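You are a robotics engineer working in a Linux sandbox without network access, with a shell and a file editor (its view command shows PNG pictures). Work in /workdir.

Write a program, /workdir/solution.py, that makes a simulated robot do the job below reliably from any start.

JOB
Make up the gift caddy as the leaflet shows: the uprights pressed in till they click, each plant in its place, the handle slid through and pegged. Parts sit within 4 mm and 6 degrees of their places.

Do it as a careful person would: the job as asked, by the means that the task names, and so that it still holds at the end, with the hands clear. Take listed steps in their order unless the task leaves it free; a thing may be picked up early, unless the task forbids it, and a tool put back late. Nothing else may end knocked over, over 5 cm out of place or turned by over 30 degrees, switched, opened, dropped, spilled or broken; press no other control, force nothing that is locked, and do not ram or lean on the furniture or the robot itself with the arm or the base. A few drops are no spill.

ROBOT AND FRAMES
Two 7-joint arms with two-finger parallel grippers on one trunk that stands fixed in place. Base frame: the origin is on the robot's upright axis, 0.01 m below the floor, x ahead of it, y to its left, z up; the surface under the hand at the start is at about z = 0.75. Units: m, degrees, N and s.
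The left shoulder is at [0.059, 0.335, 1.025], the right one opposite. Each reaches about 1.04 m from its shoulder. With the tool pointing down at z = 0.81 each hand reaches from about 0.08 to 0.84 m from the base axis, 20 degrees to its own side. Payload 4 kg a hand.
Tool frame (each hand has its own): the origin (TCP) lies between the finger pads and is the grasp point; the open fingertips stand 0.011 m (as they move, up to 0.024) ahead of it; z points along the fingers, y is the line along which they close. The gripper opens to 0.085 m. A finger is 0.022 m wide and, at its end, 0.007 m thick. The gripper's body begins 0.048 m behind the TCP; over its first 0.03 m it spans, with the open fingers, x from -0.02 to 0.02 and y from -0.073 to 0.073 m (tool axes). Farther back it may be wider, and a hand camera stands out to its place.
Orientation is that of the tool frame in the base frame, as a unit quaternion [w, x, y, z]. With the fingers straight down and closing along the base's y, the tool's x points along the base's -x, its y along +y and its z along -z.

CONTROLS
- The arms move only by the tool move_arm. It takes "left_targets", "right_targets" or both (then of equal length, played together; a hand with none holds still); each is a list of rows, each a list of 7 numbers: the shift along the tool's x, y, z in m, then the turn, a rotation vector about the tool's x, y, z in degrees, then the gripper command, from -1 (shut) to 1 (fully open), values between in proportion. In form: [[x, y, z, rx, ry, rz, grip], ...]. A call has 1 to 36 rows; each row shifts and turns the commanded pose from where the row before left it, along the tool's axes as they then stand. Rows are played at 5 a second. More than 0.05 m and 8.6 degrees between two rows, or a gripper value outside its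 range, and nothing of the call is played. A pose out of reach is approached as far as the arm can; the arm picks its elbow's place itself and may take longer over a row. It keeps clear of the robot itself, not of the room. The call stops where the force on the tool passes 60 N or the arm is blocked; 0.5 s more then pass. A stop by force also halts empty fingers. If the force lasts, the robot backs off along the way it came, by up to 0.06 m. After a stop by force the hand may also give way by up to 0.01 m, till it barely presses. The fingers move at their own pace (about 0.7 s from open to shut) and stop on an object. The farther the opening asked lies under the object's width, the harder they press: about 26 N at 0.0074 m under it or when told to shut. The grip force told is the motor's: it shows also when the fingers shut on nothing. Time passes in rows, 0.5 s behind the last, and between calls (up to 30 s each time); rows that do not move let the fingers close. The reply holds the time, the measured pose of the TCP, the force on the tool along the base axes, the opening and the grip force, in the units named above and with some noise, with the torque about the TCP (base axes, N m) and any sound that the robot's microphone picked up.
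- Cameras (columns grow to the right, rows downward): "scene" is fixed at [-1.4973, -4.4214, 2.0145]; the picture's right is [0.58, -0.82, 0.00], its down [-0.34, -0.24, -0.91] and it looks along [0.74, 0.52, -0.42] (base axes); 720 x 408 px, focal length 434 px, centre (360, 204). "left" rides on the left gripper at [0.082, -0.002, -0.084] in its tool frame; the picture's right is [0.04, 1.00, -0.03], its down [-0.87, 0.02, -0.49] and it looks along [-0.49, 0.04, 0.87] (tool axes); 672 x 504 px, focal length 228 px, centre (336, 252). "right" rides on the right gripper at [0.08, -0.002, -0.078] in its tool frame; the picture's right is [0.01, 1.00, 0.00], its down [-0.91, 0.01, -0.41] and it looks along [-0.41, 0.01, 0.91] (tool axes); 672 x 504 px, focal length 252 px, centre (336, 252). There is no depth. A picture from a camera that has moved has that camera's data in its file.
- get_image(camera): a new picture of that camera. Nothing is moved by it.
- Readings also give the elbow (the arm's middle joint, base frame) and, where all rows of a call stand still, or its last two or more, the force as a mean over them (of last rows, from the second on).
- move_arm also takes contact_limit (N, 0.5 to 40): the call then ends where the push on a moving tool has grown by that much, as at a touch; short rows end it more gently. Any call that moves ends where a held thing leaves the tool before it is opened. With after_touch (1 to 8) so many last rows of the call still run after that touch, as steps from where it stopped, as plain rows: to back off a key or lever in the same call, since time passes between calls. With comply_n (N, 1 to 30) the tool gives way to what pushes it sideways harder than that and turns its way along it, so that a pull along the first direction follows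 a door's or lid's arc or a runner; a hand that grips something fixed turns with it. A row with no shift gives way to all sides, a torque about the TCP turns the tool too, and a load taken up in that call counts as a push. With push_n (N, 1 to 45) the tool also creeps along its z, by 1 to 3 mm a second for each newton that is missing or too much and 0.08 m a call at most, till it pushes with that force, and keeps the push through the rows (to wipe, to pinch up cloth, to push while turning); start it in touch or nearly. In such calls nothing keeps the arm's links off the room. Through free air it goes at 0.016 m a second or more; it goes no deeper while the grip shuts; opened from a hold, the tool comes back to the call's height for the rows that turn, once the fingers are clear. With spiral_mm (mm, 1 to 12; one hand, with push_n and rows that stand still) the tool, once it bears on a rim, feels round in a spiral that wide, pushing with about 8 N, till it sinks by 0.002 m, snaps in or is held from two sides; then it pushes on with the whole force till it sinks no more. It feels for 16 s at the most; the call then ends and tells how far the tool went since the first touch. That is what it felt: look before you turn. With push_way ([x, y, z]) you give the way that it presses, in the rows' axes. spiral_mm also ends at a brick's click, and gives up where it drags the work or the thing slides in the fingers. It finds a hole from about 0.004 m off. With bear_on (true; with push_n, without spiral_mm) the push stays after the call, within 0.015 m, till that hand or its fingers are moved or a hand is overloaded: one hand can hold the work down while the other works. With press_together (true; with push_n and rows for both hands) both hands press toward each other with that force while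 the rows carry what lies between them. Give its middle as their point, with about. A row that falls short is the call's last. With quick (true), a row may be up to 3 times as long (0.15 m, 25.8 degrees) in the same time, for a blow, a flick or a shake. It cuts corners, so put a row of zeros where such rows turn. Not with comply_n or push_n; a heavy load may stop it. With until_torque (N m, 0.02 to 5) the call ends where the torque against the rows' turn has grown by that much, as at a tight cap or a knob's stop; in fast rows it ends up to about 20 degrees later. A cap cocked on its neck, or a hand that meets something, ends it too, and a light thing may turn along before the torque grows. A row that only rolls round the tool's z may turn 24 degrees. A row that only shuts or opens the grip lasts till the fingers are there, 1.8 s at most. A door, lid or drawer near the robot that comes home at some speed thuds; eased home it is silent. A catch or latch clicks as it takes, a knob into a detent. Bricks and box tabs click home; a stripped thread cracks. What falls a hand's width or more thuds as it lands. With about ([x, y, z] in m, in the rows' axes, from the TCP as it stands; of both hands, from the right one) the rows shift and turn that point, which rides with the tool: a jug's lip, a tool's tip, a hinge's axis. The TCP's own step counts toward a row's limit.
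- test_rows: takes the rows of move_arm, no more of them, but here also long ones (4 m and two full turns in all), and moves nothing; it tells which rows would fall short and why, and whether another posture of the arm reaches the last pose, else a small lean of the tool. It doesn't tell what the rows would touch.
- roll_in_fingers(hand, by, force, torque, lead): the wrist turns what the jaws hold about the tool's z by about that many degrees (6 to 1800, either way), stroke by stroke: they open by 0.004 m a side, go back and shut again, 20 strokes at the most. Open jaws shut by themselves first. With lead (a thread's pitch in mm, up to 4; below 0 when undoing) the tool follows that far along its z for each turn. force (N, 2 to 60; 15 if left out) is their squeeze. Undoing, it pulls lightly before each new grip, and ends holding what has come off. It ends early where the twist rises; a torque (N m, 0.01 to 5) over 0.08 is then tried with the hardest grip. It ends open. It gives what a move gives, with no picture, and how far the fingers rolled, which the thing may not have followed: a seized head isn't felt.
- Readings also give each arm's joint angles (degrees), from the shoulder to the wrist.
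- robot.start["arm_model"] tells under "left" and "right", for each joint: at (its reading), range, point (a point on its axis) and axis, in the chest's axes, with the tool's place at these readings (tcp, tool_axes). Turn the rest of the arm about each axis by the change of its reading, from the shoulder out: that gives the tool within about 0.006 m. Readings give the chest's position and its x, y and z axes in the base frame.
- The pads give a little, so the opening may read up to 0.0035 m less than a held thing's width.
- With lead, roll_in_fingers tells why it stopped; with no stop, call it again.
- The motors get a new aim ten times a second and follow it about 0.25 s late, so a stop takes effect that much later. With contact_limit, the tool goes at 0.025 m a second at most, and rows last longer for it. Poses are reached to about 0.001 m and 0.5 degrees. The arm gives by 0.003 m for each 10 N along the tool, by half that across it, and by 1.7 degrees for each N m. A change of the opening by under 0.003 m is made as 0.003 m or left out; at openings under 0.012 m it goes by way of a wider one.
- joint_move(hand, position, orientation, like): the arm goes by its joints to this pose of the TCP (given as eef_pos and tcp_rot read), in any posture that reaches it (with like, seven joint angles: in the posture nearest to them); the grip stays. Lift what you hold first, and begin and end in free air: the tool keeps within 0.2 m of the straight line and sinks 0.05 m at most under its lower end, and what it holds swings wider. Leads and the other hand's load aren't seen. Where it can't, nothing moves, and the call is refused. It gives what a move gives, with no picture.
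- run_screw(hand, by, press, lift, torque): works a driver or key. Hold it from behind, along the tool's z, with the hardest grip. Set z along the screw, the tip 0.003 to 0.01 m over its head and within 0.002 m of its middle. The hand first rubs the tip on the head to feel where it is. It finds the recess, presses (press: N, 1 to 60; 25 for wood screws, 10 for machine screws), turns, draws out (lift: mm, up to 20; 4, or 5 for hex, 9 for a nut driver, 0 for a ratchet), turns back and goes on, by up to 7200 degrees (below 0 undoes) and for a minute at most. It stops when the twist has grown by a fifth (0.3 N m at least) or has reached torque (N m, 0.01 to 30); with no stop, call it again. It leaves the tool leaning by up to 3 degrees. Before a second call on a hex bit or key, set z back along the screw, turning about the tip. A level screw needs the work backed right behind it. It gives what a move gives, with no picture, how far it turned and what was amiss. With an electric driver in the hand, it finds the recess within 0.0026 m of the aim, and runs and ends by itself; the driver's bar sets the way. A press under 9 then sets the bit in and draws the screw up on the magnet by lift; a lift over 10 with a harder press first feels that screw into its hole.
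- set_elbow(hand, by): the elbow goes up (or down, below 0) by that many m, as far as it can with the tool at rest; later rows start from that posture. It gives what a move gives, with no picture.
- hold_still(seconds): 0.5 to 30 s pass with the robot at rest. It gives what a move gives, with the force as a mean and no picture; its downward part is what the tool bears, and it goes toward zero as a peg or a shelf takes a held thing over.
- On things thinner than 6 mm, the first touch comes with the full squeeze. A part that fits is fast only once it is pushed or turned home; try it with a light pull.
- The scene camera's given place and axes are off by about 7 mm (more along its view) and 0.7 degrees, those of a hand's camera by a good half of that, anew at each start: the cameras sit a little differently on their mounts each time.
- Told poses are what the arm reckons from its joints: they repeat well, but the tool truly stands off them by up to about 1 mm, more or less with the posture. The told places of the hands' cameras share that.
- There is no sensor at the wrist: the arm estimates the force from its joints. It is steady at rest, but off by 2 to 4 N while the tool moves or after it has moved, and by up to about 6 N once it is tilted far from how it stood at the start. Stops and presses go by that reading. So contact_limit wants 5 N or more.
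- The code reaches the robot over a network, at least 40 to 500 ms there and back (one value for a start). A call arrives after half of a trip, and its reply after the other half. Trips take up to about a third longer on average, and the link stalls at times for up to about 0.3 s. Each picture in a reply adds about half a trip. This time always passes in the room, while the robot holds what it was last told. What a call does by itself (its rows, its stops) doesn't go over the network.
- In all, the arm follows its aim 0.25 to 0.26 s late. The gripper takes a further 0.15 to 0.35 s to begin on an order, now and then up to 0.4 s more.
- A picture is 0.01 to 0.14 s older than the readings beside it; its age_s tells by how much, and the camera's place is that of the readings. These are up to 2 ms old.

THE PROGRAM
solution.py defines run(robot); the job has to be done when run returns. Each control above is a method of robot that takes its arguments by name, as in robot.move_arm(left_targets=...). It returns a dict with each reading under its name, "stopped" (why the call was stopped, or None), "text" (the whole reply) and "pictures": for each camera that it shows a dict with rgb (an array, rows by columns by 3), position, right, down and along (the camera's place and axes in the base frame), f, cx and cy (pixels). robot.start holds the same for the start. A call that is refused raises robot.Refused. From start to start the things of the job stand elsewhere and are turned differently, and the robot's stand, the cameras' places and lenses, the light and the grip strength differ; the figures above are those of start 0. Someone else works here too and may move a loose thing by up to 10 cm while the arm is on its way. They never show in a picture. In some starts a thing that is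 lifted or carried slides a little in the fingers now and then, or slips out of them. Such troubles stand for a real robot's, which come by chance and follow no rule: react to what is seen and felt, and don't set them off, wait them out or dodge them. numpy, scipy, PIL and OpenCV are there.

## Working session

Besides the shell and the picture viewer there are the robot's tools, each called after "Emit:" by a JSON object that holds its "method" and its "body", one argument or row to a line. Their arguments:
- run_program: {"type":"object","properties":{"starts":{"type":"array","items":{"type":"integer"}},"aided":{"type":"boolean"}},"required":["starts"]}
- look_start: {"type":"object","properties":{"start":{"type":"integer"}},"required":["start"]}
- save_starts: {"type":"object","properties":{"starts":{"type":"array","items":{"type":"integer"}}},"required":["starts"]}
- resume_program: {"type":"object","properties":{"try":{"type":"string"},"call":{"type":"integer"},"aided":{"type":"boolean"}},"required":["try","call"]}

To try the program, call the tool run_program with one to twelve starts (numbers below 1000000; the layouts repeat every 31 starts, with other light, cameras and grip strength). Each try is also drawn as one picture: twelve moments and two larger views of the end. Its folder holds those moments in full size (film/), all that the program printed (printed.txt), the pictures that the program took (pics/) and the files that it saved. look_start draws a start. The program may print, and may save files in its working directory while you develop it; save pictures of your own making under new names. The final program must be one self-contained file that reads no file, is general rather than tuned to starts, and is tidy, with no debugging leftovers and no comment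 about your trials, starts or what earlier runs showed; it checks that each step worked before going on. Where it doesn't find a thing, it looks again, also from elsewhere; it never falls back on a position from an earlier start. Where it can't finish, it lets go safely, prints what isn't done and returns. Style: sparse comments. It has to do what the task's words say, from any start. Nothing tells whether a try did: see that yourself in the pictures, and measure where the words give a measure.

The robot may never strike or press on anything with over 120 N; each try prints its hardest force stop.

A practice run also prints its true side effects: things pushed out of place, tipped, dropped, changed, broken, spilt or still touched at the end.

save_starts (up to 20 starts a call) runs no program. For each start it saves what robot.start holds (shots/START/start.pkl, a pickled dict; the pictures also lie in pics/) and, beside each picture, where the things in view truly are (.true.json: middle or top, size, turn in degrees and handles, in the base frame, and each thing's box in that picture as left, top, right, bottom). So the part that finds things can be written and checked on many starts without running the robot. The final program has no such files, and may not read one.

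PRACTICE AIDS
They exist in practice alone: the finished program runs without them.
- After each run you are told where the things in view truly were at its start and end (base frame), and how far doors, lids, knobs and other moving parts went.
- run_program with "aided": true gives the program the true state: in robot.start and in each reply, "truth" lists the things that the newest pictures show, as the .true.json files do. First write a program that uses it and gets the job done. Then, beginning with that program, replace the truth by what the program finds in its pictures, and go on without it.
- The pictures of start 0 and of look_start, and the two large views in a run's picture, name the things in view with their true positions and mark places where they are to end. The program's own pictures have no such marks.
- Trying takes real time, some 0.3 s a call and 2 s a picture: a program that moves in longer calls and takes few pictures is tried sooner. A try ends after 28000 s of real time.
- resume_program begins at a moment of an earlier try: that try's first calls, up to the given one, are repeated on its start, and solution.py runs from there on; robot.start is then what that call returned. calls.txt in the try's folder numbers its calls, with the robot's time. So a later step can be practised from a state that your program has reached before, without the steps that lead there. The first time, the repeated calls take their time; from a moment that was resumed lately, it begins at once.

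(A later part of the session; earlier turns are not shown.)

```bash
cd /workdir/dev; wc -l p*.py debug.py; cat p6_job.py
```

```text
   278 p1_geom.py
   114 p2_vision.py
   396 p2b_parts.py
   214 p3_arm.py
   285 p4_scene.py
   305 p5_plan.py
   471 p6_job.py
    73 debug.py
  2136 total


# ---------------------------------------------------------------- the job

SURVEY = {"right": [(0.46, -0.26, 1.08, -20, 24), (0.50, -0.10, 1.08, -5, 14), (0.58, -0.12, 1.09, -80, 5), (0.65, -0.25, 1.10, 180, -6),
                    (0.62, -0.52, 1.10, 170, 0), (0.58, -0.60, 1.09, 80, 8), (0.46, -0.56, 1.08, 20, 10)],
          "left": [(0.47, 0.36, 1.08, -40, 12), (0.60, 0.42, 1.09, 275, 5), (0.65, 0.18, 1.10, 180, -6), (0.56, 0.06, 1.08, 80, 2),
                   (0.52, -0.02, 1.08, 5, 10), (0.45, 0.12, 1.08, 15, 26)]}
TIME_LIMIT, STALLS = 7000, 8


def must(why, what):
    if why:
        raise Trouble(f"{what}: {why}")


class Job:
    def __init__(self, robot):
        self.rig, self.scene, self.rng = Rig(robot), Scene(), np.random.default_rng(0)
        self.arms = list(self.rig.arms.values())
        self.surveys = self.stalls = 0
        for arm in self.arms:
            arm.view_of(robot.start["pictures"][arm.name])

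    @property
    def held(self):
        return [arm.held for arm in self.arms if arm.held]

    @property
    def in_time(self):
        return self.rig.reply["time_s"] < TIME_LIMIT

    def other(self, arm):
        return self.rig.arms[OTHER[arm.name]]

    def around(self, arm):
        return self.scene.obstacles(arm.held) + STAND + self.other(arm).solid()

    # ---- moving about

    def travel(self, arm, goal, joints=None):
        """Takes the hand through free air."""
        q, worth = arm.chain.styles(goal[None, None])
        near = np.abs(q[0, :, 0] - (arm.joints if joints is None else joints)).max(1) / (400 if joints is None else 5)
        joints = q[0, (np.maximum(worth[0], -2) - near).argmax(), 0]
        arm.haven, arm.bound, why = None, goal, "no free way"
        for _ in range(3):
            for hop in route(arm.chain, arm.joints, joints, arm.balls(), self.around(arm), bool(arm.held), self.rng) or ():
                why = arm.swing_to(goal if np.array_equal(hop, joints) else arm.chain.forward(hop)[0], hop)
                if why:
                    break
            if not why:
                arm.haven = goal
                return
            note("travel", why)
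            if not any(harmless in why for harmless in ("no free way", "refused", "left the tool")):
                raise Trouble(f"the {arm.name} hand didn't get through: {why}")
        raise NoWay(f"no way for the {arm.name} hand")

    def park(self, arm):
        """Takes a hand out of the way; with a load it stays over the bench."""
        spot = (0.5, 0.45 * SIDE[arm.name] - 0.08, self.scene.table + 0.38) if arm.held else (0.28, 0.72 * SIDE[arm.name], 1.1)
        if dist(arm.pose[:3, 3], spot) > 0.02:
            poses = np.array([frame(spot, R @ (arm.pose[:3, :3] if arm.held else tool_down(0))) for R in spins(12)])
            q, worth = arm.chain.styles(poses[:, None])
            k, style = np.unravel_index((worth - np.abs(q[:, :, 0] - arm.joints).max(2) / 150).argmax(), worth.shape)
            self.travel(arm, poses[k], q[k, style, 0])

    # ---- looking

    def survey(self):
        """Looks over the whole bench, each time from slightly different places."""
        views = []
        for arm in self.arms[::-1]:
            if not arm.held:
                self.park(self.other(arm))
                for stop in SURVEY[arm.name]:
                    x, y, z, yaw, pitch = stop + self.rng.uniform(-1, 1, 5) * (0.03, 0.03, 0, 10, 3) * bool(self.surveys)
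                    with suppress(NoWay):
                        views.append(self.look_from(arm, frame((x, y, z), tool_down(yaw, pitch))))
        self.surveys += 1
        self.scene.read(views, self.held)

    def look_from(self, arm, goal, joints=None):
        self.travel(arm, goal, joints)
        arm.opening = OPEN
        arm.rest(3 if arm.width < OPEN - 0.003 else 1)
        return arm.snap()

    def look(self, arm):
        """A new picture, checked for things that have gone from their places."""
        arm.rest(loaded=True)
        view, scene = arm.snap(), self.scene
        for thing in [scene.caddy, *scene.loose]:
            if thing not in self.held and dist(view.eye, thing.middle) < 0.5:
                bare, seen = share([view], thing, "bench", scene.cover(thing))
                note(bare > 0.15 and seen > 0.3, "bare", thing.shape.name, bare, seen)
                if bare > 0.4 and seen > 0.5:
                    raise Trouble(f"the {thing.shape.name} is gone from its place")
        return view

    def watch(self, arm, probes, wish, keep_off):
        """A picture of the probes by a free hand."""
        worker = self.other(arm)
        cover = worker.solid() + solid_of(self.scene.things, worker.held)
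        for liking in (wish, lambda d: wish(d) / 2):
            for goal, joints in itertools.islice(vantages(arm, probes, liking, self.around(arm) + keep_off, cover), 4):
                with suppress(NoWay):
                    return self.look_from(arm, goal, joints)
        raise Trouble("no view of the work")

    def refit(self, views, thing):
        """Corrects a thing's pose; returns whether it was in sight."""
        scene = self.scene
        seen, cover = copy(thing), scene.cover(thing)
        if thing.shape in PLANTS and np.prod(share(views, thing, "bench", cover, POT_RINGS)) > 0.16 + 0.05 * self.stalls:
            raise Trouble(f"the {thing.shape.name} isn't where it was")
        if thing.shape in PLANTS or thing is scene.bar_seat.part or not in_sight(views, thing, cover):
            return False
        tilt = 0.3 if thing.shape is UPRIGHT or thing.pose[2, 2] < 0.9999 else 0.03
        quality = fit(views, seen, (3, 3, 0.5, tilt, tilt, 1), (8, 4, 2), cover)
        note("refit", seen, quality, thing.pose)
        if quality < 0.4:
            raise Trouble(f"the {thing.shape.name} isn't where it was")
        scene.move(thing, seen.pose)
        return True

    def feel_out(self, arm, views, slips):
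        """Finds how the held thing sits in the fingers, trying these slips (mm across, mm down, degrees)."""
        thing, tool = arm.held, arm.pose
        cover = self.scene.cover(thing)
        play = (4, 2, 4, 3, 4, 0.1) if thing.shape in PLANTS else (4, 0.7, 4, 0.4, 4, 0.4)
        best = (0, thing.pose)
        for x, down, lean in slips:
            trial = Thing(thing.shape, shifted(tool @ nudge((x, 0, 0, 0, lean, 0)) @ arm.hold, -down / 1000 * Z), thing.scale)
            quality = fit(views, trial, play, (10, 6, 3, 2) if len(slips) > 1 else (4, 2), cover, tool)
            best = max(best, (quality - 0.03 * bool(x or down or lean), trial.pose), key=lambda pair: pair[0])
            if quality > 0.85:
                break
        note("in hand", Thing(thing.shape, best[1], thing.scale), best[0], thing.pose)
        if best[0] > 0.4:
            thing.pose = best[1]
            arm.take(thing)
        return best[0]

    # ---- handling

    def fetch(self, errand):
        arm, thing, grip = errand.arm, errand.thing, errand.grip
        thing.pose = thing.pose @ errand.pick_turn
        width, near = grip.width * thing.scale, 0.075 if thing.shape in (UPRIGHT, *PLANTS) else 0.04

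        def tool(up):
            return raised(thing.pose @ grip.pose(thing.scale), up)

        self.park(self.other(arm))
        self.travel(arm, tool(errand.pick_lift), errand.pick_joints)
        arm.opening = OPEN
        self.refit([self.look(arm)], thing)
        arm.opening = pick_opening(grip, thing.scale)
        must(arm.line(tool(near), 0.025), "on the way down")
        self.refit([self.look(arm)], thing)
        must(arm.line(tool(near - 0.005)), "on the way down")
        arm.feel(tool(0), 0.02)
        must(dist(arm.pose[:3, 3], tool(0)[:3, 3]) > 0.004 and "something is in the way", f"reaching round the {thing.shape.name}")
        if thing.shape in PLANTS:
            arm.grip(width)
            arm.snug()
            for _ in range(2):
                arm.shift(-0.003 * Z, 0.002, loaded=True)
                arm.shift(0.003 * Z, loaded=True)
                arm.snug()
        else:
            arm.grip(0.0)
            thing.pose = shifted(thing.pose, -carry(inv(arm.pose), thing.point(*grip.spot))[1] * arm.pose[:3, 1])
        note("grip", arm.width * 1000, width * 1000, arm.squeeze)
        if arm.squeeze < 8 or not (0.6 * width if thing.shape in PLANTS else width - 0.004) < arm.width < width + 0.005:
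            raise Trouble(f"the fingers didn't close on the {thing.shape.name}")
        arm.grasp = grip
        arm.take(thing)
        if thing in self.scene.loose:
            self.lift(errand)

    def lift(self, errand):
        arm, start = errand.arm, errand.arm.aim
        why = arm.shift(0.03 * Z, 0.008)
        if errand.plain and (why or arm.slid > 0.003):
            arm.line(start, 0.008, contact_limit=6)
            arm.let_go(pick_opening(errand.grip, errand.thing.scale))
            raise Trouble(f"the {errand.thing.shape.name} didn't hold")
        arm.snug() if errand.thing.shape in PLANTS else None
        must(arm.line(shifted(start, errand.pick_lift * Z), 0.03), "lifting")

    def release(self, errand):
        arm = errand.arm
        arm.let_go(put_opening(errand.grip, errand.thing.scale))
        start = arm.pose
        arm.haven = raised(start, max(errand.lift, 0.08))
        if errand.seat:
            if not errand.seat.part:
                self.scene.loose.remove(errand.thing)
            errand.seat.part = errand.thing
            errand.seat.done = errand.thing.shape in PLANTS or self.rig.clicked
            if not errand.sliding:
                errand.thing.pose = errand.home
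        must(arm.line(raised(start, 0.02), 0.01) or arm.line(raised(start, errand.lift), 0.025), "drawing back")
        arm.haven = None

    def sink(self, errand, gap):
        """Feels the held thing down from `gap` over its seat; returns whether it went in."""
        arm = errand.arm
        must(arm.close_in(errand.tool(errand.mouth + gap), arm.hold[:3, 3], -Z), "coming over the seat")
        arm.feel(shifted(arm.aim, ((errand.short or -0.004) - errand.height) * Z), 0.004)
        note("down", errand.height * 1000)
        if errand.height < max(errand.short + 0.004, errand.mouth * (0.6 if errand.thing.shape in PLANTS else 0.25), 0.01):
            return True
        arm.shift((errand.mouth + 0.015 - min(errand.height, errand.mouth)) * Z, 0.01)
        return False

    def aim_at_seat(self, errand, views, slips):
        """Measures the held thing against its seat."""
        scene, thing = self.scene, errand.thing
        marks = [scene.caddy] * self.refit(views, scene.caddy)
        if errand.seat and thing.shape is PEG:
            self.verify(scene.bar_seat, views)
            must(not scene.bar_seat.done and "it has slid along", "the handle")
            marks = [scene.bar_seat.part.near(errand.place[:3, 3], 0.05)]
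        for view, mark in itertools.product(views, marks):
            register(view, mark, scene.cover(scene.caddy if mark is scene.caddy else scene.bar_seat.part))
        if self.feel_out(errand.arm, views, slips) < 0.4:
            raise Trouble(f"the {thing.shape.name} can't be made out in the fingers")
        note("miss", (errand.home - thing.pose)[:2, 3] * 1000, errand.height * 1000)

    def lower(self, errand):
        """Brings the held thing over its place and down; the other hand watches where that takes more care."""
        arm, thing, viewer = errand.arm, errand.thing, self.other(errand.arm)
        self.park(viewer)
        self.travel(arm, errand.tool(errand.lift), errand.joints)
        own = self.look(arm)
        if (self.refit([own], self.scene.caddy) or not errand.seat) and errand.plain and arm.slid < 0.002 and thing.shape is not PEG:
            if thing.shape in PLANTS or self.feel_out(arm, [own], STILL) > 0.6:
                if self.sink(errand, 0.018 if thing.shape in PLANTS else 0.008):
                    return
                own = self.look(arm)
        ring = np.c_[circle(1, count=4), np.zeros(4)]
        probes = np.r_[carry(thing.pose, ring * min(0.02, thing.shape.size[0] / 2) + 0.01 * Z),
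                       carry(errand.place, ring * 0.008 + (errand.mouth + 0.005) * Z)[:4 * (thing.shape not in PLANTS)]]
        across = arm.pose[:3, 1]
        sweep = union((hand_solid(0.06) + HAND_FITTINGS).at(errand.tool(up)) for up in (0, errand.lift / 2))
        side = self.watch(viewer, probes, lambda d: 3 * np.abs(d @ across) - 3 - 2 * np.abs(d[:, 2] - 0.4), sweep)
        planned = arm.hold
        self.aim_at_seat(errand, [own, side], SLID if errand.plain else SWUNG)
        moved = inv(planned) @ arm.hold
        if dist(rotvec(moved[:3, :3])) > 8:
            raise Trouble(f"the {thing.shape.name} has turned in the fingers")
        must(arm.line(errand.tool(errand.height), 0.02, 4), "over the seat")
        for _ in range(3):
            if errand.seat and thing.shape not in PLANTS:
                must(arm.line(errand.tool(errand.mouth + 0.012), 0.02, 4), "coming over the seat")
                self.aim_at_seat(errand, [self.look(arm), viewer.snap()], STILL)
            if self.sink(errand, 0.004):
                return
            self.aim_at_seat(errand, [self.look(arm), viewer.snap()], SLID)
        raise Trouble(f"the {thing.shape.name} doesn't go in")

    def press(self, seat):
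        """Presses on a part's top with the shut fingertips, harder and harder till it is home."""
        part, scene = seat.part, self.scene
        top = part.point(0, 0, part.shape.size[2])
        arm, goal, joints = press_stance(self.arms, top, scene.obstacles(part) + STAND)
        must(not arm and "out of reach", f"pressing the {part.shape.name}")
        self.park(self.other(arm))
        self.travel(arm, shifted(goal, 0.06 * Z), joints)
        arm.opening = OPEN
        self.verify(seat, [self.look(arm)])
        arm.grip(0.0)
        self.rig.heard.clear()
        must(arm.line(shifted(goal, part.point(0, 0, part.shape.size[2] + 0.008) - top), 0.02), "coming over the part")
        arm.shift(-0.03 * Z, 0.004, contact_limit=6, loaded=True)
        for force in (15, 25, 35, 45, 45) if part.shape is UPRIGHT else (8,):
            if not self.rig.clicked:
                why = arm.rest(6, push_n=force, push_way=[float(v) for v in -arm.pose[2, :3]], loaded=True)
                note("push", force, why, arm.force, self.rig.heard, (carry(arm.pose, press_tip(arm.pose)) - top) * 1000)
        arm.aim = arm.pose
        seat.done = True
        scene.settle_in(seat)
        must(arm.line(arm.haven, 0.015), "drawing back")
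        self.inspect(arm, seat)

    def inspect(self, arm, seat):
        """Checks a part that the hand has just left; the handle and its pegs take a look from the side."""
        bar_seat, arm.opening = self.scene.bar_seat, OPEN
        if seat.shape not in (BAR, PEG):
            return self.verify(seat, [self.look(arm)])
        side = np.sign(carry(inv(bar_seat.part.pose), arm.pose[:3, 3])[0])
        probes = np.array([bar_seat.part.point(side * x, 0, z) for x, z in ((0.16, 0), (0.15, 0.013), (BAR_HOLE, 0.03))])
        out = side * bar_seat.part.pose[:3, 0]
        view = self.watch(arm, probes, lambda d: -4 * np.abs(d @ out - 0.1) - 2 * np.abs(d[:, 2] - 0.5), NOTHING)
        for each in dict.fromkeys((bar_seat, seat)):
            self.verify(each, [view])

    def verify(self, seat, views):
        self.refit(views, self.scene.caddy)
        if not self.scene.check(views, seat):
            raise Trouble(f"the {seat.shape.name} isn't in its seat")

    def thread(self, errand):
        """Slides the held handle through the windows that lie ahead of it, and home."""
        arm, bar, scene = errand.arm, errand.thing, self.scene
        if bar in scene.loose:
            self.park(self.other(arm))
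            self.travel(arm, errand.home @ frame(-BAR_RUN * bar.scale * X) @ inv(arm.hold), errand.joints)
        posts = sorted((t for t in scene.fitted if t.shape is UPRIGHT), key=lambda t: t.middle @ errand.home[:3, 0])
        for post, behind in zip(posts, (None, posts[0])):
            if (post.middle - bar.point(BAR_END, 0, 0)) @ errand.home[:3, 0] > 0:
                self.enter(errand, post, behind)
        axis = bar.pose[:3, 0]
        must(arm.shift(axis * ((errand.home - bar.pose)[:3, 3] @ axis - errand.short), 0.005, loaded=True), "sliding the handle home")

    def enter(self, errand, post, behind):
        """Gets the handle's tip into an upright's window."""
        arm, bar, scene, viewer = errand.arm, errand.thing, self.scene, self.other(errand.arm)
        axis, tip = errand.home[:3, 0], np.array([BAR_END * bar.scale, 0, 0])

        def window():
            return post.point(0, 0, WINDOW_Z)

        def gap():
            return (window() - carry(bar.pose, tip)) @ axis

        def measure(views, slips):
            self.refit(views, scene.caddy)
            head, cover = post.near(window(), 0.08), scene.cover(post)
            must(fit(views, head, (2, 2, 2, 0.1, 0.1, 0.3), (7, 4, 2), cover, frame(window())) < 0.3 and "not found", "the window")
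            note("post", head, 1, post.pose)
            post.pose = head.pose
            for view in views:
                register(view, head, cover)
            before = bar.pose
            must(self.feel_out(arm, views, slips) < 0.4 and "it can't be made out in the fingers", "the handle")
            bar.pose = shifted(bar.pose, axis * ((before - bar.pose)[:3, 3] @ axis))
            if slips is SLID:
                fit_bar(views, bar, scene.cover(bar), window())
            arm.take(bar)

        self.park(viewer) if behind else None
        must(arm.shift(bar.pose[:3, 0] * (gap() - 0.02), 0.012, loaded=True), "sliding the handle")
        probes = carry(frame(window(), errand.home[:3, :3]), [(x, y, z) for x in (-0.012, -0.03) for y, z in ((0, 0.011), (0.009, 0), (-0.009, 0))])
        sweep = union((hand_solid(0.03) + HAND_FITTINGS).at(shifted(arm.pose, t * axis)) for t in (0.04, 0.08))
        for _ in range(3):
            views = [self.watch(viewer, probes, lambda d: -3 * d[:, 2] - 2 * np.abs(d @ axis + 0.4), sweep)]
            first = unit(np.cross(axis, views[0].eye - window()))
            views.append(self.watch(viewer, probes, lambda d: 4 * np.abs(d @ first) - 3.6 - 2 * np.abs(d @ axis + 0.3), sweep))
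            measure(views + [arm.snap()] if abs(unit(views[1].eye - window()) @ first) < 0.4 else views, SLID)
            if behind:
                pivot = behind.point(0, 0, WINDOW_Z)
                pivot = bar.pose[:3, 3] + bar.pose[:3, 0] * ((pivot - bar.pose[:3, 3]) @ bar.pose[:3, 0])
                goal = frame(pivot, swing(bar.pose[:3, 0], window() - pivot)) @ frame(-pivot) @ bar.pose
            else:
                goal = frame(window() - axis * (gap() + tip[0]), errand.home[:3, :3])
            note("tip", (carry(goal, tip) - carry(bar.pose, tip)) * 1000, rotvec(goal[:3, :3] @ bar.pose[:3, :3].T))
            if behind:
                why = arm.line(goal @ inv(bar.pose) @ arm.aim, 0.02, 4, loaded=True)
            else:
                why = arm.close_in(shifted(goal, (gap() - 0.009) * axis) @ inv(arm.hold), carry(arm.hold, tip), axis)
            must(why, "aiming the handle")
            arm.feel(shifted(arm.aim, bar.pose[:3, 0] * (gap() + 0.002)), 0.003)
            measure([viewer.snap()], STILL)
            note("in", gap() * 1000)
            if gap() < 0.002:
                return
            must(arm.shift(bar.pose[:3, 0] * (gap() - 0.02), 0.005, loaded=True), "drawing the handle back")
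        raise Trouble("the handle doesn't go into the window")

    # ---- the order of work

    def choose(self):
        """The best way to fill the hardest of the seats whose turn it is."""
        scene, due = self.scene, self.scene.due
        astray = self.held or [t for t in scene.loose if scene.caddy.solid.distance(t.middle * (1, 1, 0) + scene.table * Z) < 0.005]
        for thing in scene.loose if not scene.fitted and not astray else ():
            errand = hemmed_in(scene, thing, self.arms) and relay(scene, thing, [], self.arms, self.rng)
            if errand and errand.arm:
                return errand
        for seat in best_order(scene, self.arms):
            errands = [Errand(scene, thing, seat).plan(self.arms) for thing in astray[:1] or scene.loose
                       if thing.shape is seat.shape and not seat.part and (self.stalls < 3 or not self.held)]
            if any(errand.arm for errand in errands):
                return max(errands, key=lambda errand: errand.worth)
        for thing in astray[:1] or self.rng.permutation([t for t in scene.loose if t.shape in [seat.shape for seat in due]]):
            errand = relay(scene, thing, [seat for seat in due if seat.shape is thing.shape], self.arms, self.rng)
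            if errand and errand.arm:
                return errand
        raise Trouble(f"no {due[0].shape.name} within reach")

    def advance(self):
        scene = self.scene
        seat = next((seat for seat in scene.due if seat.part), None)
        if seat and seat.shape is not BAR and not self.held:
            return self.press(seat)
        errand = Stroke(scene, seat.part, seat).plan(self.arms) if seat and not self.held else self.choose()
        must(not errand.arm and "out of reach", f"the {errand.thing.shape.name}")
        note("PLAN", errand, errand.seat)
        if not self.held:
            self.fetch(errand)
        self.rig.heard.clear()
        (self.thread if errand.sliding else self.lower)(errand)
        self.release(errand)
        if not errand.seat:
            self.stalls = min(self.stalls, 1)
            return self.survey()
        self.inspect(errand.arm, errand.seat)
        self.stalls = 0

    def back_off(self):
        """Takes the hands out of the work after a setback."""
        for arm in self.arms:
            arm.aim = arm.pose
            if arm.haven is not None and dist(arm.pose[:3, 3], arm.haven[:3, 3]) > 0.01:
                if arm.held is self.scene.bar_seat.part or not arm.held:
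                    arm.let_go(min(arm.width + 0.016, OPEN))
                    arm.haven = raised(arm.pose, np.clip(self.scene.table + 0.26 - arm.pose[2, 3], 0.05, 0.15))
                arm.line(arm.haven, 0.02)
            arm.haven = None

    def work(self):
        """Takes step after step; looks the bench over anew after each setback, and at the end."""
        while self.in_time:
            try:
                self.back_off()
                if self.stalls != 1 or not self.held:
                    self.survey()
                if not self.scene.due:
                    return
                while self.scene.due and self.in_time:
                    self.advance()
            except Exception as trouble:
                print(f"Setback: {trouble}")
                note(not isinstance(trouble, Trouble), trouble)
                self.stalls += 1
                for arm in self.arms:
                    arm.mishaps.append(arm.bound)
                if self.stalls == STALLS:
                    return

    def run(self):
        for arm in self.arms:
            arm.shift((1.1 - arm.pose[2, 3]) * Z)
        self.work()
        for arm in self.arms:
            with suppress(Exception):
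                self.back_off()
                if arm.held:
                    errand = relay(self.scene, arm.held, [], self.arms, self.rng)
                    self.travel(arm, errand.tool(errand.lift), errand.joints)
                    arm.shift(-(errand.lift + 0.02) * Z, 0.005, contact_limit=6)
                    self.release(errand)
        for arm in self.arms:
            with suppress(Exception):
                self.park(arm)
        undone = [f"{seat.shape.name} (step {seat.step})" for seat in self.scene.seats if not seat.done]
        print("Not in place: " + ", ".join(undone) if undone else "The gift caddy is made up.")


STILL = [(0, 0, 0)]
SLID = list(itertools.product((0, -8, 8), (0, 8, 16), (0, -5, 5)))
SWUNG = SLID + list(itertools.product((0,), (0, 10), leans(10, 18, 26, 34, 42, 50, 60)))


def run(robot):
    Job(robot).run()
```

```bash
cd /workdir/dev; cat p4_scene.py; cat debug.py
```

```text
# ---------------------------------------------------------------- the scene

class Seat:
    """A place in the caddy, in its frame. `part` is what is in it, `done` that this is home."""

    def __init__(self, step, shape, *at):
        self.step, self.shape, self.at = step, shape, np.array(at)
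        self.part, self.done = None, False


def leaflet_steps():
    bar = SLOT_FLOOR + WINDOW_Z
    return ([Seat(2, UPRIGHT, x, 0, SLOT_FLOOR) for x in (-SLOT_X, SLOT_X)]
            + [Seat(3, plant, k * POT_X, POT_Y, POT_FLOOR) for k, plant in zip((-1, 0, 1), (WHITE, RED, PURPLE))]
            + [Seat(4, plant, k * POT_X, -POT_Y, POT_FLOOR) for k, plant in zip((-1, 0, 1), (PURPLE, RED, WHITE))]
            + [Seat(5, BAR, 0, 0, bar)]
            + [Seat(6, PEG, x, 0, bar + 0.01 - PIN) for x in (-BAR_HOLE, BAR_HOLE)])


def solid_of(things, *but):
    return union(t.solid for t in things if t not in but)


def share(views, thing, stuff, cover, core=None):
    """How much of the thing's core looks like that stuff, and how many sightings that rests on."""
    points, yes, seen = carry(thing.pose, (thing.shape.core if core is None else core) * thing.scale), 0.0, 1e-6
    for view in views:
        pixels = view.project(points)
        open_ = sample(view.clear, pixels) * ~cover.hides(view.eye, points, 0.004)
        yes, seen = yes + (open_ * sample(view.masks[stuff], pixels)).sum(), seen + open_.sum()
    return yes / seen, seen / len(points)


def plant_kind(views, plant, cover):
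    def tone(z):
        points = carry(plant.pose, np.c_[np.r_[circle(0.004, count=6), circle(0.01, count=12)], np.full(18, z)] * plant.scale)
        seen = [(tones(sample(v.smooth, v.project(points))) - v.lens.cast)[
            (sample(v.clear, v.project(points)) > 0.9) & ~cover.hides(v.eye, points)] for v in views]
        return np.median(np.concatenate(seen + [np.zeros((1, 3))]), 0)

    leaves, crown = tone(0.075), tone(0.105)
    if crown[0] < 0.17:
        return WHITE
    return RED if crown[0] - crown[1] > 0.45 or crown[0] - leaves[0] > 0.5 else PURPLE


class Scene:
    """What is known about the bench."""

    def __init__(self):
        self.table, self.scale = 0.745, 1.0
        self.caddy = self.leaflet = None
        self.loose, self.clutter, self.seats = [], NOTHING, leaflet_steps()
        self.bar_seat = next(seat for seat in self.seats if seat.shape is BAR)
        self.bare = np.zeros((0, 3))

    def place(self, seat):
        """Where a seat's part belongs; the pegs' places go with the handle."""
        if seat.shape is PEG and self.bar_seat.part:
            return self.bar_seat.part.like(self.caddy.pose) @ frame((seat.at - self.bar_seat.at) * self.scale)
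        return self.caddy.pose @ frame(seat.at * self.scale)

    @property
    def fitted(self):
        return [seat.part for seat in self.seats if seat.part]

    @property
    def things(self):
        return [self.caddy, *self.loose, *self.fitted]

    @property
    def due(self):
        step = min((seat.step for seat in self.seats if not seat.done), default=0)
        return [seat for seat in self.seats if seat.step == step and not seat.done]

    def cover(self, *but):
        return union(t.shape.cover.at(t.pose, t.scale) for t in self.things if t not in but)

    def obstacles(self, *but):
        if self.caddy is None:
            return box((0.3, -1, 0), (1.2, 1, self.table + 0.22)) + box((0.86, -0.6, 0), (1.2, 0.3, self.table + 0.32))
        room = box((0.2, -2, 0), (2, 2, self.table)) + box((WALL + 0.06, -2, 0), (2, 2, 2))
        return room + self.clutter + self.leaflet.solid + solid_of(self.things, *but)

    def filling(self, seats):
        return union(seat.shape.solid.at(self.place(seat), self.scale) for seat in seats)

    def move(self, thing, pose):
        """Notes a thing's new pose; the caddy takes its parts along, and the handle its pegs."""
        for part in self.fitted:
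            if thing is self.caddy or (thing.shape is BAR and part.shape is PEG):
                part.pose = pose @ inv(thing.pose) @ part.pose
        thing.pose = pose

    def settle_in(self, seat):
        """Notes that a seat's part is down at its place."""
        seat.part.pose = shifted(seat.part.pose, (self.place(seat) - seat.part.pose)[2, 3] * Z)

    def read(self, views, held=()):
        """Finds everything in views that cover the bench."""
        first = self.caddy is None
        if first:
            balance(views, self.table)
            for lens in dict.fromkeys(v.lens for v in views):
                find_mount([v for v in views if v.lens is lens])
        self.loose = list(held)
        self.find_caddy(views)
        self.find_leaflet(views)
        for seat in self.seats:
            if seat.part and not self.check(views, seat):
                seat.part, seat.done = None, False
        self.find_wood(views)
        if first:
            self.table = settle(views, self.things, self.table, (3, 2))
            self.scale = self.caddy.scale
        self.find_plants(views)
        self.find_pegs(views)
        grid = ground(*BENCH, 0.01, self.table)
        bench = cv2.medianBlur(hull(views, "bench", grid, solid_of(self.things)), 3)
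        self.bare = grid[cv2.erode(bench, np.ones((9, 9)), borderValue=0) > 0.5]
        if not held:
            self.find_strays(views)
        self.find_clutter(views)

    def check(self, views, seat):
        """Sees whether a seat's part is home; returns False if it isn't there at all."""
        part, cover = seat.part, self.cover(seat.part)
        if part.shape in PLANTS:
            there, seen = share(views, part, "plant", cover)
            note("check", part.shape.name, there, seen)
            return there > 0.5 or seen < 0.5
        if not in_sight(views, part, cover):
            return True
        seen = copy(part)
        play = {UPRIGHT: (1, 1, 4, 0.3, 0.3, 0.3), BAR: (3, 1, 1, 0.5, 0.5, 0.5), PEG: (1, 1, 10, 1, 1, 0)}[part.shape]
        quality = fit(views, seen, play, (10, 6, 3, 2), cover, frame(part.middle, self.caddy.pose[:3, :3]))
        if part.shape is BAR:
            quality = min(quality, fit_bar(views, seen, cover, views[0].tool[:3, 3]) + 0.15)
        note("check", seen, quality, part.pose)
        if quality < 0.45:
            return False
        self.move(part, seen.pose)
        off = carry(inv(self.place(seat)), part.pose[:3, 3])
        note("off", off * 1000)
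        seat.done = {UPRIGHT: seat.done and off[2] < 0.007, BAR: abs(off[0]) < (0.0028 if seat.done else 0.002),
                     PEG: off[2] < 0.002}[part.shape]
        if part.shape is UPRIGHT and seat.done:
            self.settle_in(seat)
        return True

    def wanted(self, *shapes):
        return sum(seat.shape in shapes and not seat.part for seat in self.seats) - sum(t.shape in shapes for t in self.loose)

    def find_caddy(self, views):
        first, caddy = self.caddy is None, copy(self.caddy)
        if first or fit(views, caddy, cover=self.cover(self.caddy)) < 0.6:
            _, pose = search(views, "green", CADDY.solid.at(frame(), self.scale), [0.037], self.table, range(0, 180, 4), step=0.004)[0]
            caddy = Thing(CADDY, pose, self.scale)
            if first:
                fit(views, caddy, (20, 20, 10, 0.03, 0.03, 10), (14, 8), stretch=0.05)
                self.table = settle(views, [caddy], caddy.pose[2, 3], (8, 4, 2))
                self.scale = caddy.scale
            caddy.pose = caddy.like(frame(R=turn(Z, -90)) if first else self.caddy.pose)
            parts = NOTHING if first else solid_of(self.fitted).at(caddy.pose @ inv(self.caddy.pose))
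            if fit(views, caddy, reaches=(10, 5, 2), cover=parts) < 0.5:
                raise Trouble("the caddy isn't in sight")
        self.caddy = self.caddy or caddy
        self.move(self.caddy, caddy.pose)

    def find_leaflet(self, views):
        _, pose = search(views, "paper", box((0.005, -0.21, 0), (0.03, 0.21, 0.1)), [0.015], self.table, range(-45, 46, 3),
                         area=((0.6, -0.65), (1.05, 0.4)), step=0.004)[0]
        tries = [self.leaflet] * bool(self.leaflet) + [Thing(LEAFLET, pose @ frame((-back, 0, 0.004))) for back in (0, 0.03, 0.06, 0.09)]
        self.leaflet = max(tries, key=lambda t: fit(views, t, (20, 20, 1, 0.03, 1, 10), (20, 12, 6, 3, 2), self.cover(), t.pose, 0.06))

    def keep(self, found, shapes, least, apart):
        """Takes the best of the (quality, thing) pairs that lie apart."""
        kept = []
        note(bool(found), "found", shapes[0].stuff, np.array(sorted(q for q, _ in found)[::-1][:8]) * 10)
        for quality, thing in sorted(found, key=lambda pair: -pair[0]):
            if quality > least and self.wanted(*shapes) > 0 and all(dist(thing.middle, k.middle) > apart for k in kept):
                kept.append(thing)
                self.loose.append(thing)
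        return kept

    def find_wood(self, views):
        s, cover, found = self.scale, self.cover(), []
        for score, pose in search(views, "wood", drum(0.022, 0, 0.2), [0.135 * s, 0.176 * s], self.table, count=6, apart=0.04):
            if score > 0.15 and self.wanted(UPRIGHT) and solid_of(self.fitted).distance(pose[:3, 3] + 0.14 * Z) > 0.015:
                for yaw in range(0, 180, 20):
                    upright = Thing(UPRIGHT, frame(pose[:3, 3] + IN_HOLDER * s * Z, turn(Z, yaw)), s)
                    found.append((fit(views, upright, (20, 20, 0.2, 1, 1, 15), (10, 6, 3, 2), cover), upright))
        for upright in self.keep(found, [UPRIGHT], 0.55, 0.03):
            self.adopt(upright)
        cover, found = self.cover(), []
        for _, pose in search(views, "wood", BAR.solid.at(frame(0.01 * s * Z), s), [0.016], self.table, range(0, 180, 2),
                              2 * self.wanted(BAR), 0.05, cover=cover):
            for rest in BAR.rests:
                bar = Thing(BAR, pose @ frame(rest[:3, 3] * s, rest[:3, :3]), s)
                found.append((fit(views, bar, cover=cover), bar))
        self.keep(found, [BAR], 0.65, 0)

    def find_plants(self, views):
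        cover, plants = self.cover() + self.leaflet.solid, []
        for score, pose in search(views, "plant", RED.solid.at(frame(), self.scale), [0.02, 0.05, 0.085], self.table,
                                  count=8, apart=0.045, cover=cover):
            crown = hull(views, "plant", carry(pose, np.c_[circle(0.008, count=6), np.full(6, 0.085)]), cover).mean()
            if self.caddy.solid.distance(pose[:3, 3]) > 0.01 and crown > 0.5 and score > 0.42:
                plants.append(Thing(PURPLE, pose, self.scale))
        found = [(fit(views, plant, (5, 5, 0.1, 0.03, 0.03, 0), (4, 3, 2), cover + solid_of(plants, plant)), plant) for plant in plants]
        for plant in self.keep(found, PLANTS, 0.4, 0.045):
            plant.shape = plant_kind(views, plant, self.cover(plant))

    def find_pegs(self, views):
        cover, found = self.cover() + self.leaflet.solid, []
        for score, pose in search(views, "red", PEG.solid.at(frame(), self.scale), [0.035 * self.scale], self.table, count=6,
                                  apart=0.02, area=(BENCH[0], (0.95, 0.42)), cover=cover, step=0.002):
            peg = Thing(PEG, pose, self.scale)
            if score > 0.25 and (solid_of(self.things) + self.leaflet.solid).distance(peg.point(0, 0, 0.035)) > 0.004:
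                found.append((score * fit(views, peg, (5, 5, 0.1, 0.03, 0.03, 0), (4, 3, 2), cover), peg))
        self.keep(found, [PEG], 0.2, 0.016)

    def find_strays(self, views):
        """Finds what is still missing, however it lies."""
        rng = np.random.default_rng(0)
        for shapes in (PLANTS, [UPRIGHT], [BAR], [PEG]):
            for _ in range(self.wanted(*shapes)):
                shape = max(shapes, key=self.wanted)
                known, cover = solid_of(self.things) + self.leaflet.solid, self.cover() + self.leaflet.solid
                grid = np.stack([ground(*WIDE, 0.008, self.table + z) for z in np.arange(0.006, 0.22, 0.008)])
                filled = hull(views, shape.stuff, grid, cover)
                taken = (filled > 0.6) & (grid[..., 1] < self.bare[:, 1].max() + 0.1)
                taken[taken] = known.distance(grid[taken]) > 0.003
                labels, _ = ndimage.label(taken)
                sizes = np.bincount(labels[taken], filled[taken] ** 4, 1)
                floor, found = box((-2, -2, 0), (2, 2, self.table - 0.004)), []
                for label in np.argsort(-sizes)[:6]:
                    if sizes[label] >= np.prod(shape.size) / 0.008 ** 3 / 12:
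                        for score, pose in tumble(views, shape, self.scale, grid[labels == label], floor + cover, cover, rng):
                            for flip in (np.eye(3), turn(X, 180), turn(X, 90) if shape is BAR else turn(Y, 180))[:3 - shape.round]:
                                middle = shape.middle * self.scale
                                thing = Thing(shape, pose @ frame(middle, flip) @ frame(-middle), self.scale)
                                quality = fit(views, thing, (8, 8, 8, 8, 8, 8), (8, 5, 3, 2), cover, frame(thing.middle))
                                if (floor + known).distance(thing.solid.balls(0.004)[0]).min() < 0.01:
                                    found.append((quality * min(1, 2 * score), thing))
                for thing in self.keep(found, shapes, 0.45, np.inf):
                    if shape.round:
                        down = -thing.pose[2, :3]
                        thing.pose = thing.pose @ frame(R=turn(Z, heading(down)))
                    if shape in PLANTS and self.wanted(*shapes):
                        thing.shape = plant_kind(views, thing, cover)
                    lowest = carry(thing.pose, shape.outline[:, :3] * self.scale)[:, 2].min() - self.table
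                    thing.pose = shifted(thing.pose, -lowest * (lowest < 0.004) * Z)
                    note("stray", thing, 1, thing.pose)
                    self.adopt(thing)

    def adopt(self, thing):
        """Notes a part that is in a seat already, or partly in."""
        for seat in self.seats:
            if seat.shape is thing.shape and not seat.part and thing.shape not in PLANTS:
                place = self.place(seat)
                off = inv(place) @ thing.like(place)
                if thing.shape is BAR:
                    ends = carry(off, np.outer((-1, 1), X) * BAR_END * self.scale)
                    windows = [[np.interp(x, ends[:, 0], ends[:, k], 1, 1) for k in (1, 2)] for x in np.array([-1, 1]) * SLOT_X * self.scale]
                    inside = min(map(dist, windows)) < 0.005
                else:
                    inside = dist(off[:2, 3]) < 0.004 and off[2, 3] < 0.02 and off[2, 2] > 0.98
                if inside:
                    self.loose.remove(thing)
                    seat.part = thing
                    return

    def find_clutter(self, views):
        """Boxes round the wooden things that are no part of the job."""
        self.clutter, known = NOTHING, solid_of(self.things)
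        for low, top in ((0.012, 0.029), (0.04, 0.06)):
            grid = ground(*BENCH, 0.005, self.table + low)
            taken = (hull(views, "wood", grid, known) > 0.45) & (known.distance(grid) > 0.008)
            count, labels = cv2.connectedComponents(cv2.morphologyEx(taken.astype(np.uint8), cv2.MORPH_OPEN, np.ones((3, 3))))
            for label in range(1, count):
                centre, size, yaw = cv2.minAreaRect(grid[labels == label][:, :2].astype(np.float32))
                self.clutter += Solid((*centre, self.table + top / 2), turn(Z, yaw), np.r_[np.add(size, 0.006), top] / 2, 0.0)


import pickle, time, traceback
_T0 = time.time()
_log = open("log.txt", "w", buffering=1)
_D = dict(rig=None, job=None, n=0, views=[], truth={})
_NAME = {'upright':'handle upright','handle':'handle bar','peg':'handle peg','caddy':'plant caddy','white heather':'mini heather','purple heather':'mini heather','red cyclamen':'mini cyclamen'}
def _f(w):
    if isinstance(w, np.ndarray): return '[' + ' '.join('%.1f' % v for v in w.ravel()) + ']'
    if isinstance(w, (float, np.floating)): return '%.4g' % w
    if isinstance(w, Errand): return '%s %s %s w%.0f lean %d short %.0f worth %.1f' % (w.arm.name, w.thing.shape.name, _f(w.thing.pose[:2, 3] * 1000), w.grip.width * 1000, w.grip.lean, w.short * 1000, w.worth)
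    if isinstance(w, Exception): return 'EXC ' + traceback.format_exc()
    if isinstance(w, Seat): return 'seat ' + _f(w.at * 1000)
    return str(w)
def _err(th):
    P = th.solid.balls()[0]; L = th.shape.solid.balls()[0]; c = th.point(*(L.min(0) + L.max(0)) / 2)
    T = [t for t in _D['rig'].reply.get('truth') or [] if t['name'] == _NAME.get(th.shape.name) and 'centre' in t]
    if not T: return ''
    t = min(T, key=lambda t: dist(t['centre'], c))
    return 'err %s tilt %s' % (_f((c - t['centre']) * 1000), t.get('tilt'))
def note(*w):
    if isinstance(w[0], (bool, np.bool_)):
        if not w[0]: return
        w = w[1:]
    if len(w) == 4 and isinstance(w[1], Thing):
        th, b = w[1], w[3]
        w = (w[0], th.shape.name, 'q%.2f' % w[2], 'd', (th.pose - b)[:3, 3] * 1000, rotvec(th.pose[:3, :3] @ b[:3, :3].T), _err(th))
    print('%d %.0f' % (_D['n'], _D['rig'].reply['time_s']), *map(_f, w), file=_log)
_call = Rig.call
def _c(self, control, **a):
    _D['rig'] = self; _D['n'] += 1
    if _D['n'] > 1200 or time.time() - _T0 > 2700: raise KeyboardInterrupt
    r = _call(self, control, **a)
    if (r.get('stopped') and 'as much as was asked' not in r['stopped']) or r.get('heard'): note(' *', control, str(r.get('stopped'))[:90], r.get('heard'), [(round(x.width*1000,1), x.squeeze) for x in self.arms.values() if x.width<0.08])
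    return r
Rig.call = _c
_snap = Arm.snap
def _s(self):
    v = _snap(self); job = _D['job']; S = job.scene
    things = [(t.shape.name, t.pose, t.scale) for t in ([S.caddy, S.leaflet, *S.loose] if S.caddy else []) if t]
    _D['views'].append(dict(n=_D['n'], hand=self.name, png=cv2.imencode('.png', v.rgb)[1], f=v.f, centre=v.centre + 0.5, told=v.told, tool=v.tool, blind=list(vars(v.blind).values()),
        lens=(self.lens.correction, self.lens.cast), things=things, seats=[(s.part and s.part.pose, s.done) for s in S.seats], table=S.table, scale=S.scale, truth=self.rig.reply.get('truth'),
        held={a.name: S.things.index(a.held) for a in job.arms if a.held and a.held in S.things}, clutter=list(vars(S.clutter).values()), lenses={a.name:(a.lens.correction,a.lens.cast) for a in job.arms}, pose=self.pose, width=self.width))
    return v
Arm.snap = _s
_init = Job.__init__
def _i(self, robot):
    _D['job'] = self; _init(self, robot); _D['rig'] = self.rig
Job.__init__ = _i
_must = Trouble.__init__
def _t(self, *a):
    _must(self, *a); note('TROUBLE', *a)
Trouble.__init__ = _t
_run = run
def run(robot):
    t0 = time.process_time()
    try: _run(robot)
    except BaseException: traceback.print_exc(file=_log); print(traceback.format_exc()[-300:])
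    note('END cpu', time.process_time() - t0, ''.join('0?1'[bool(s.part)+bool(s.done)] for s in _D['job'].scene.seats))
    pickle.dump(_D['views'], open('views.pkl', 'wb'))

_watch = Job.watch
def _w(self, arm, probes, *a):
    v = _watch(self, arm, probes, *a); note('watch', arm.name, (v.eye - probes.mean(0)) * 1000); return v
Job.watch = _w

_adv = Job.advance
def _a(self):
    pickle.dump(_D['views'], open('views.pkl', 'wb')) if _D['n'] % 7 == 0 else None
    _adv(self)
Job.advance = _a
TIME_LIMIT, STALLS = 2300, 5
#Arm.grip = _g
```

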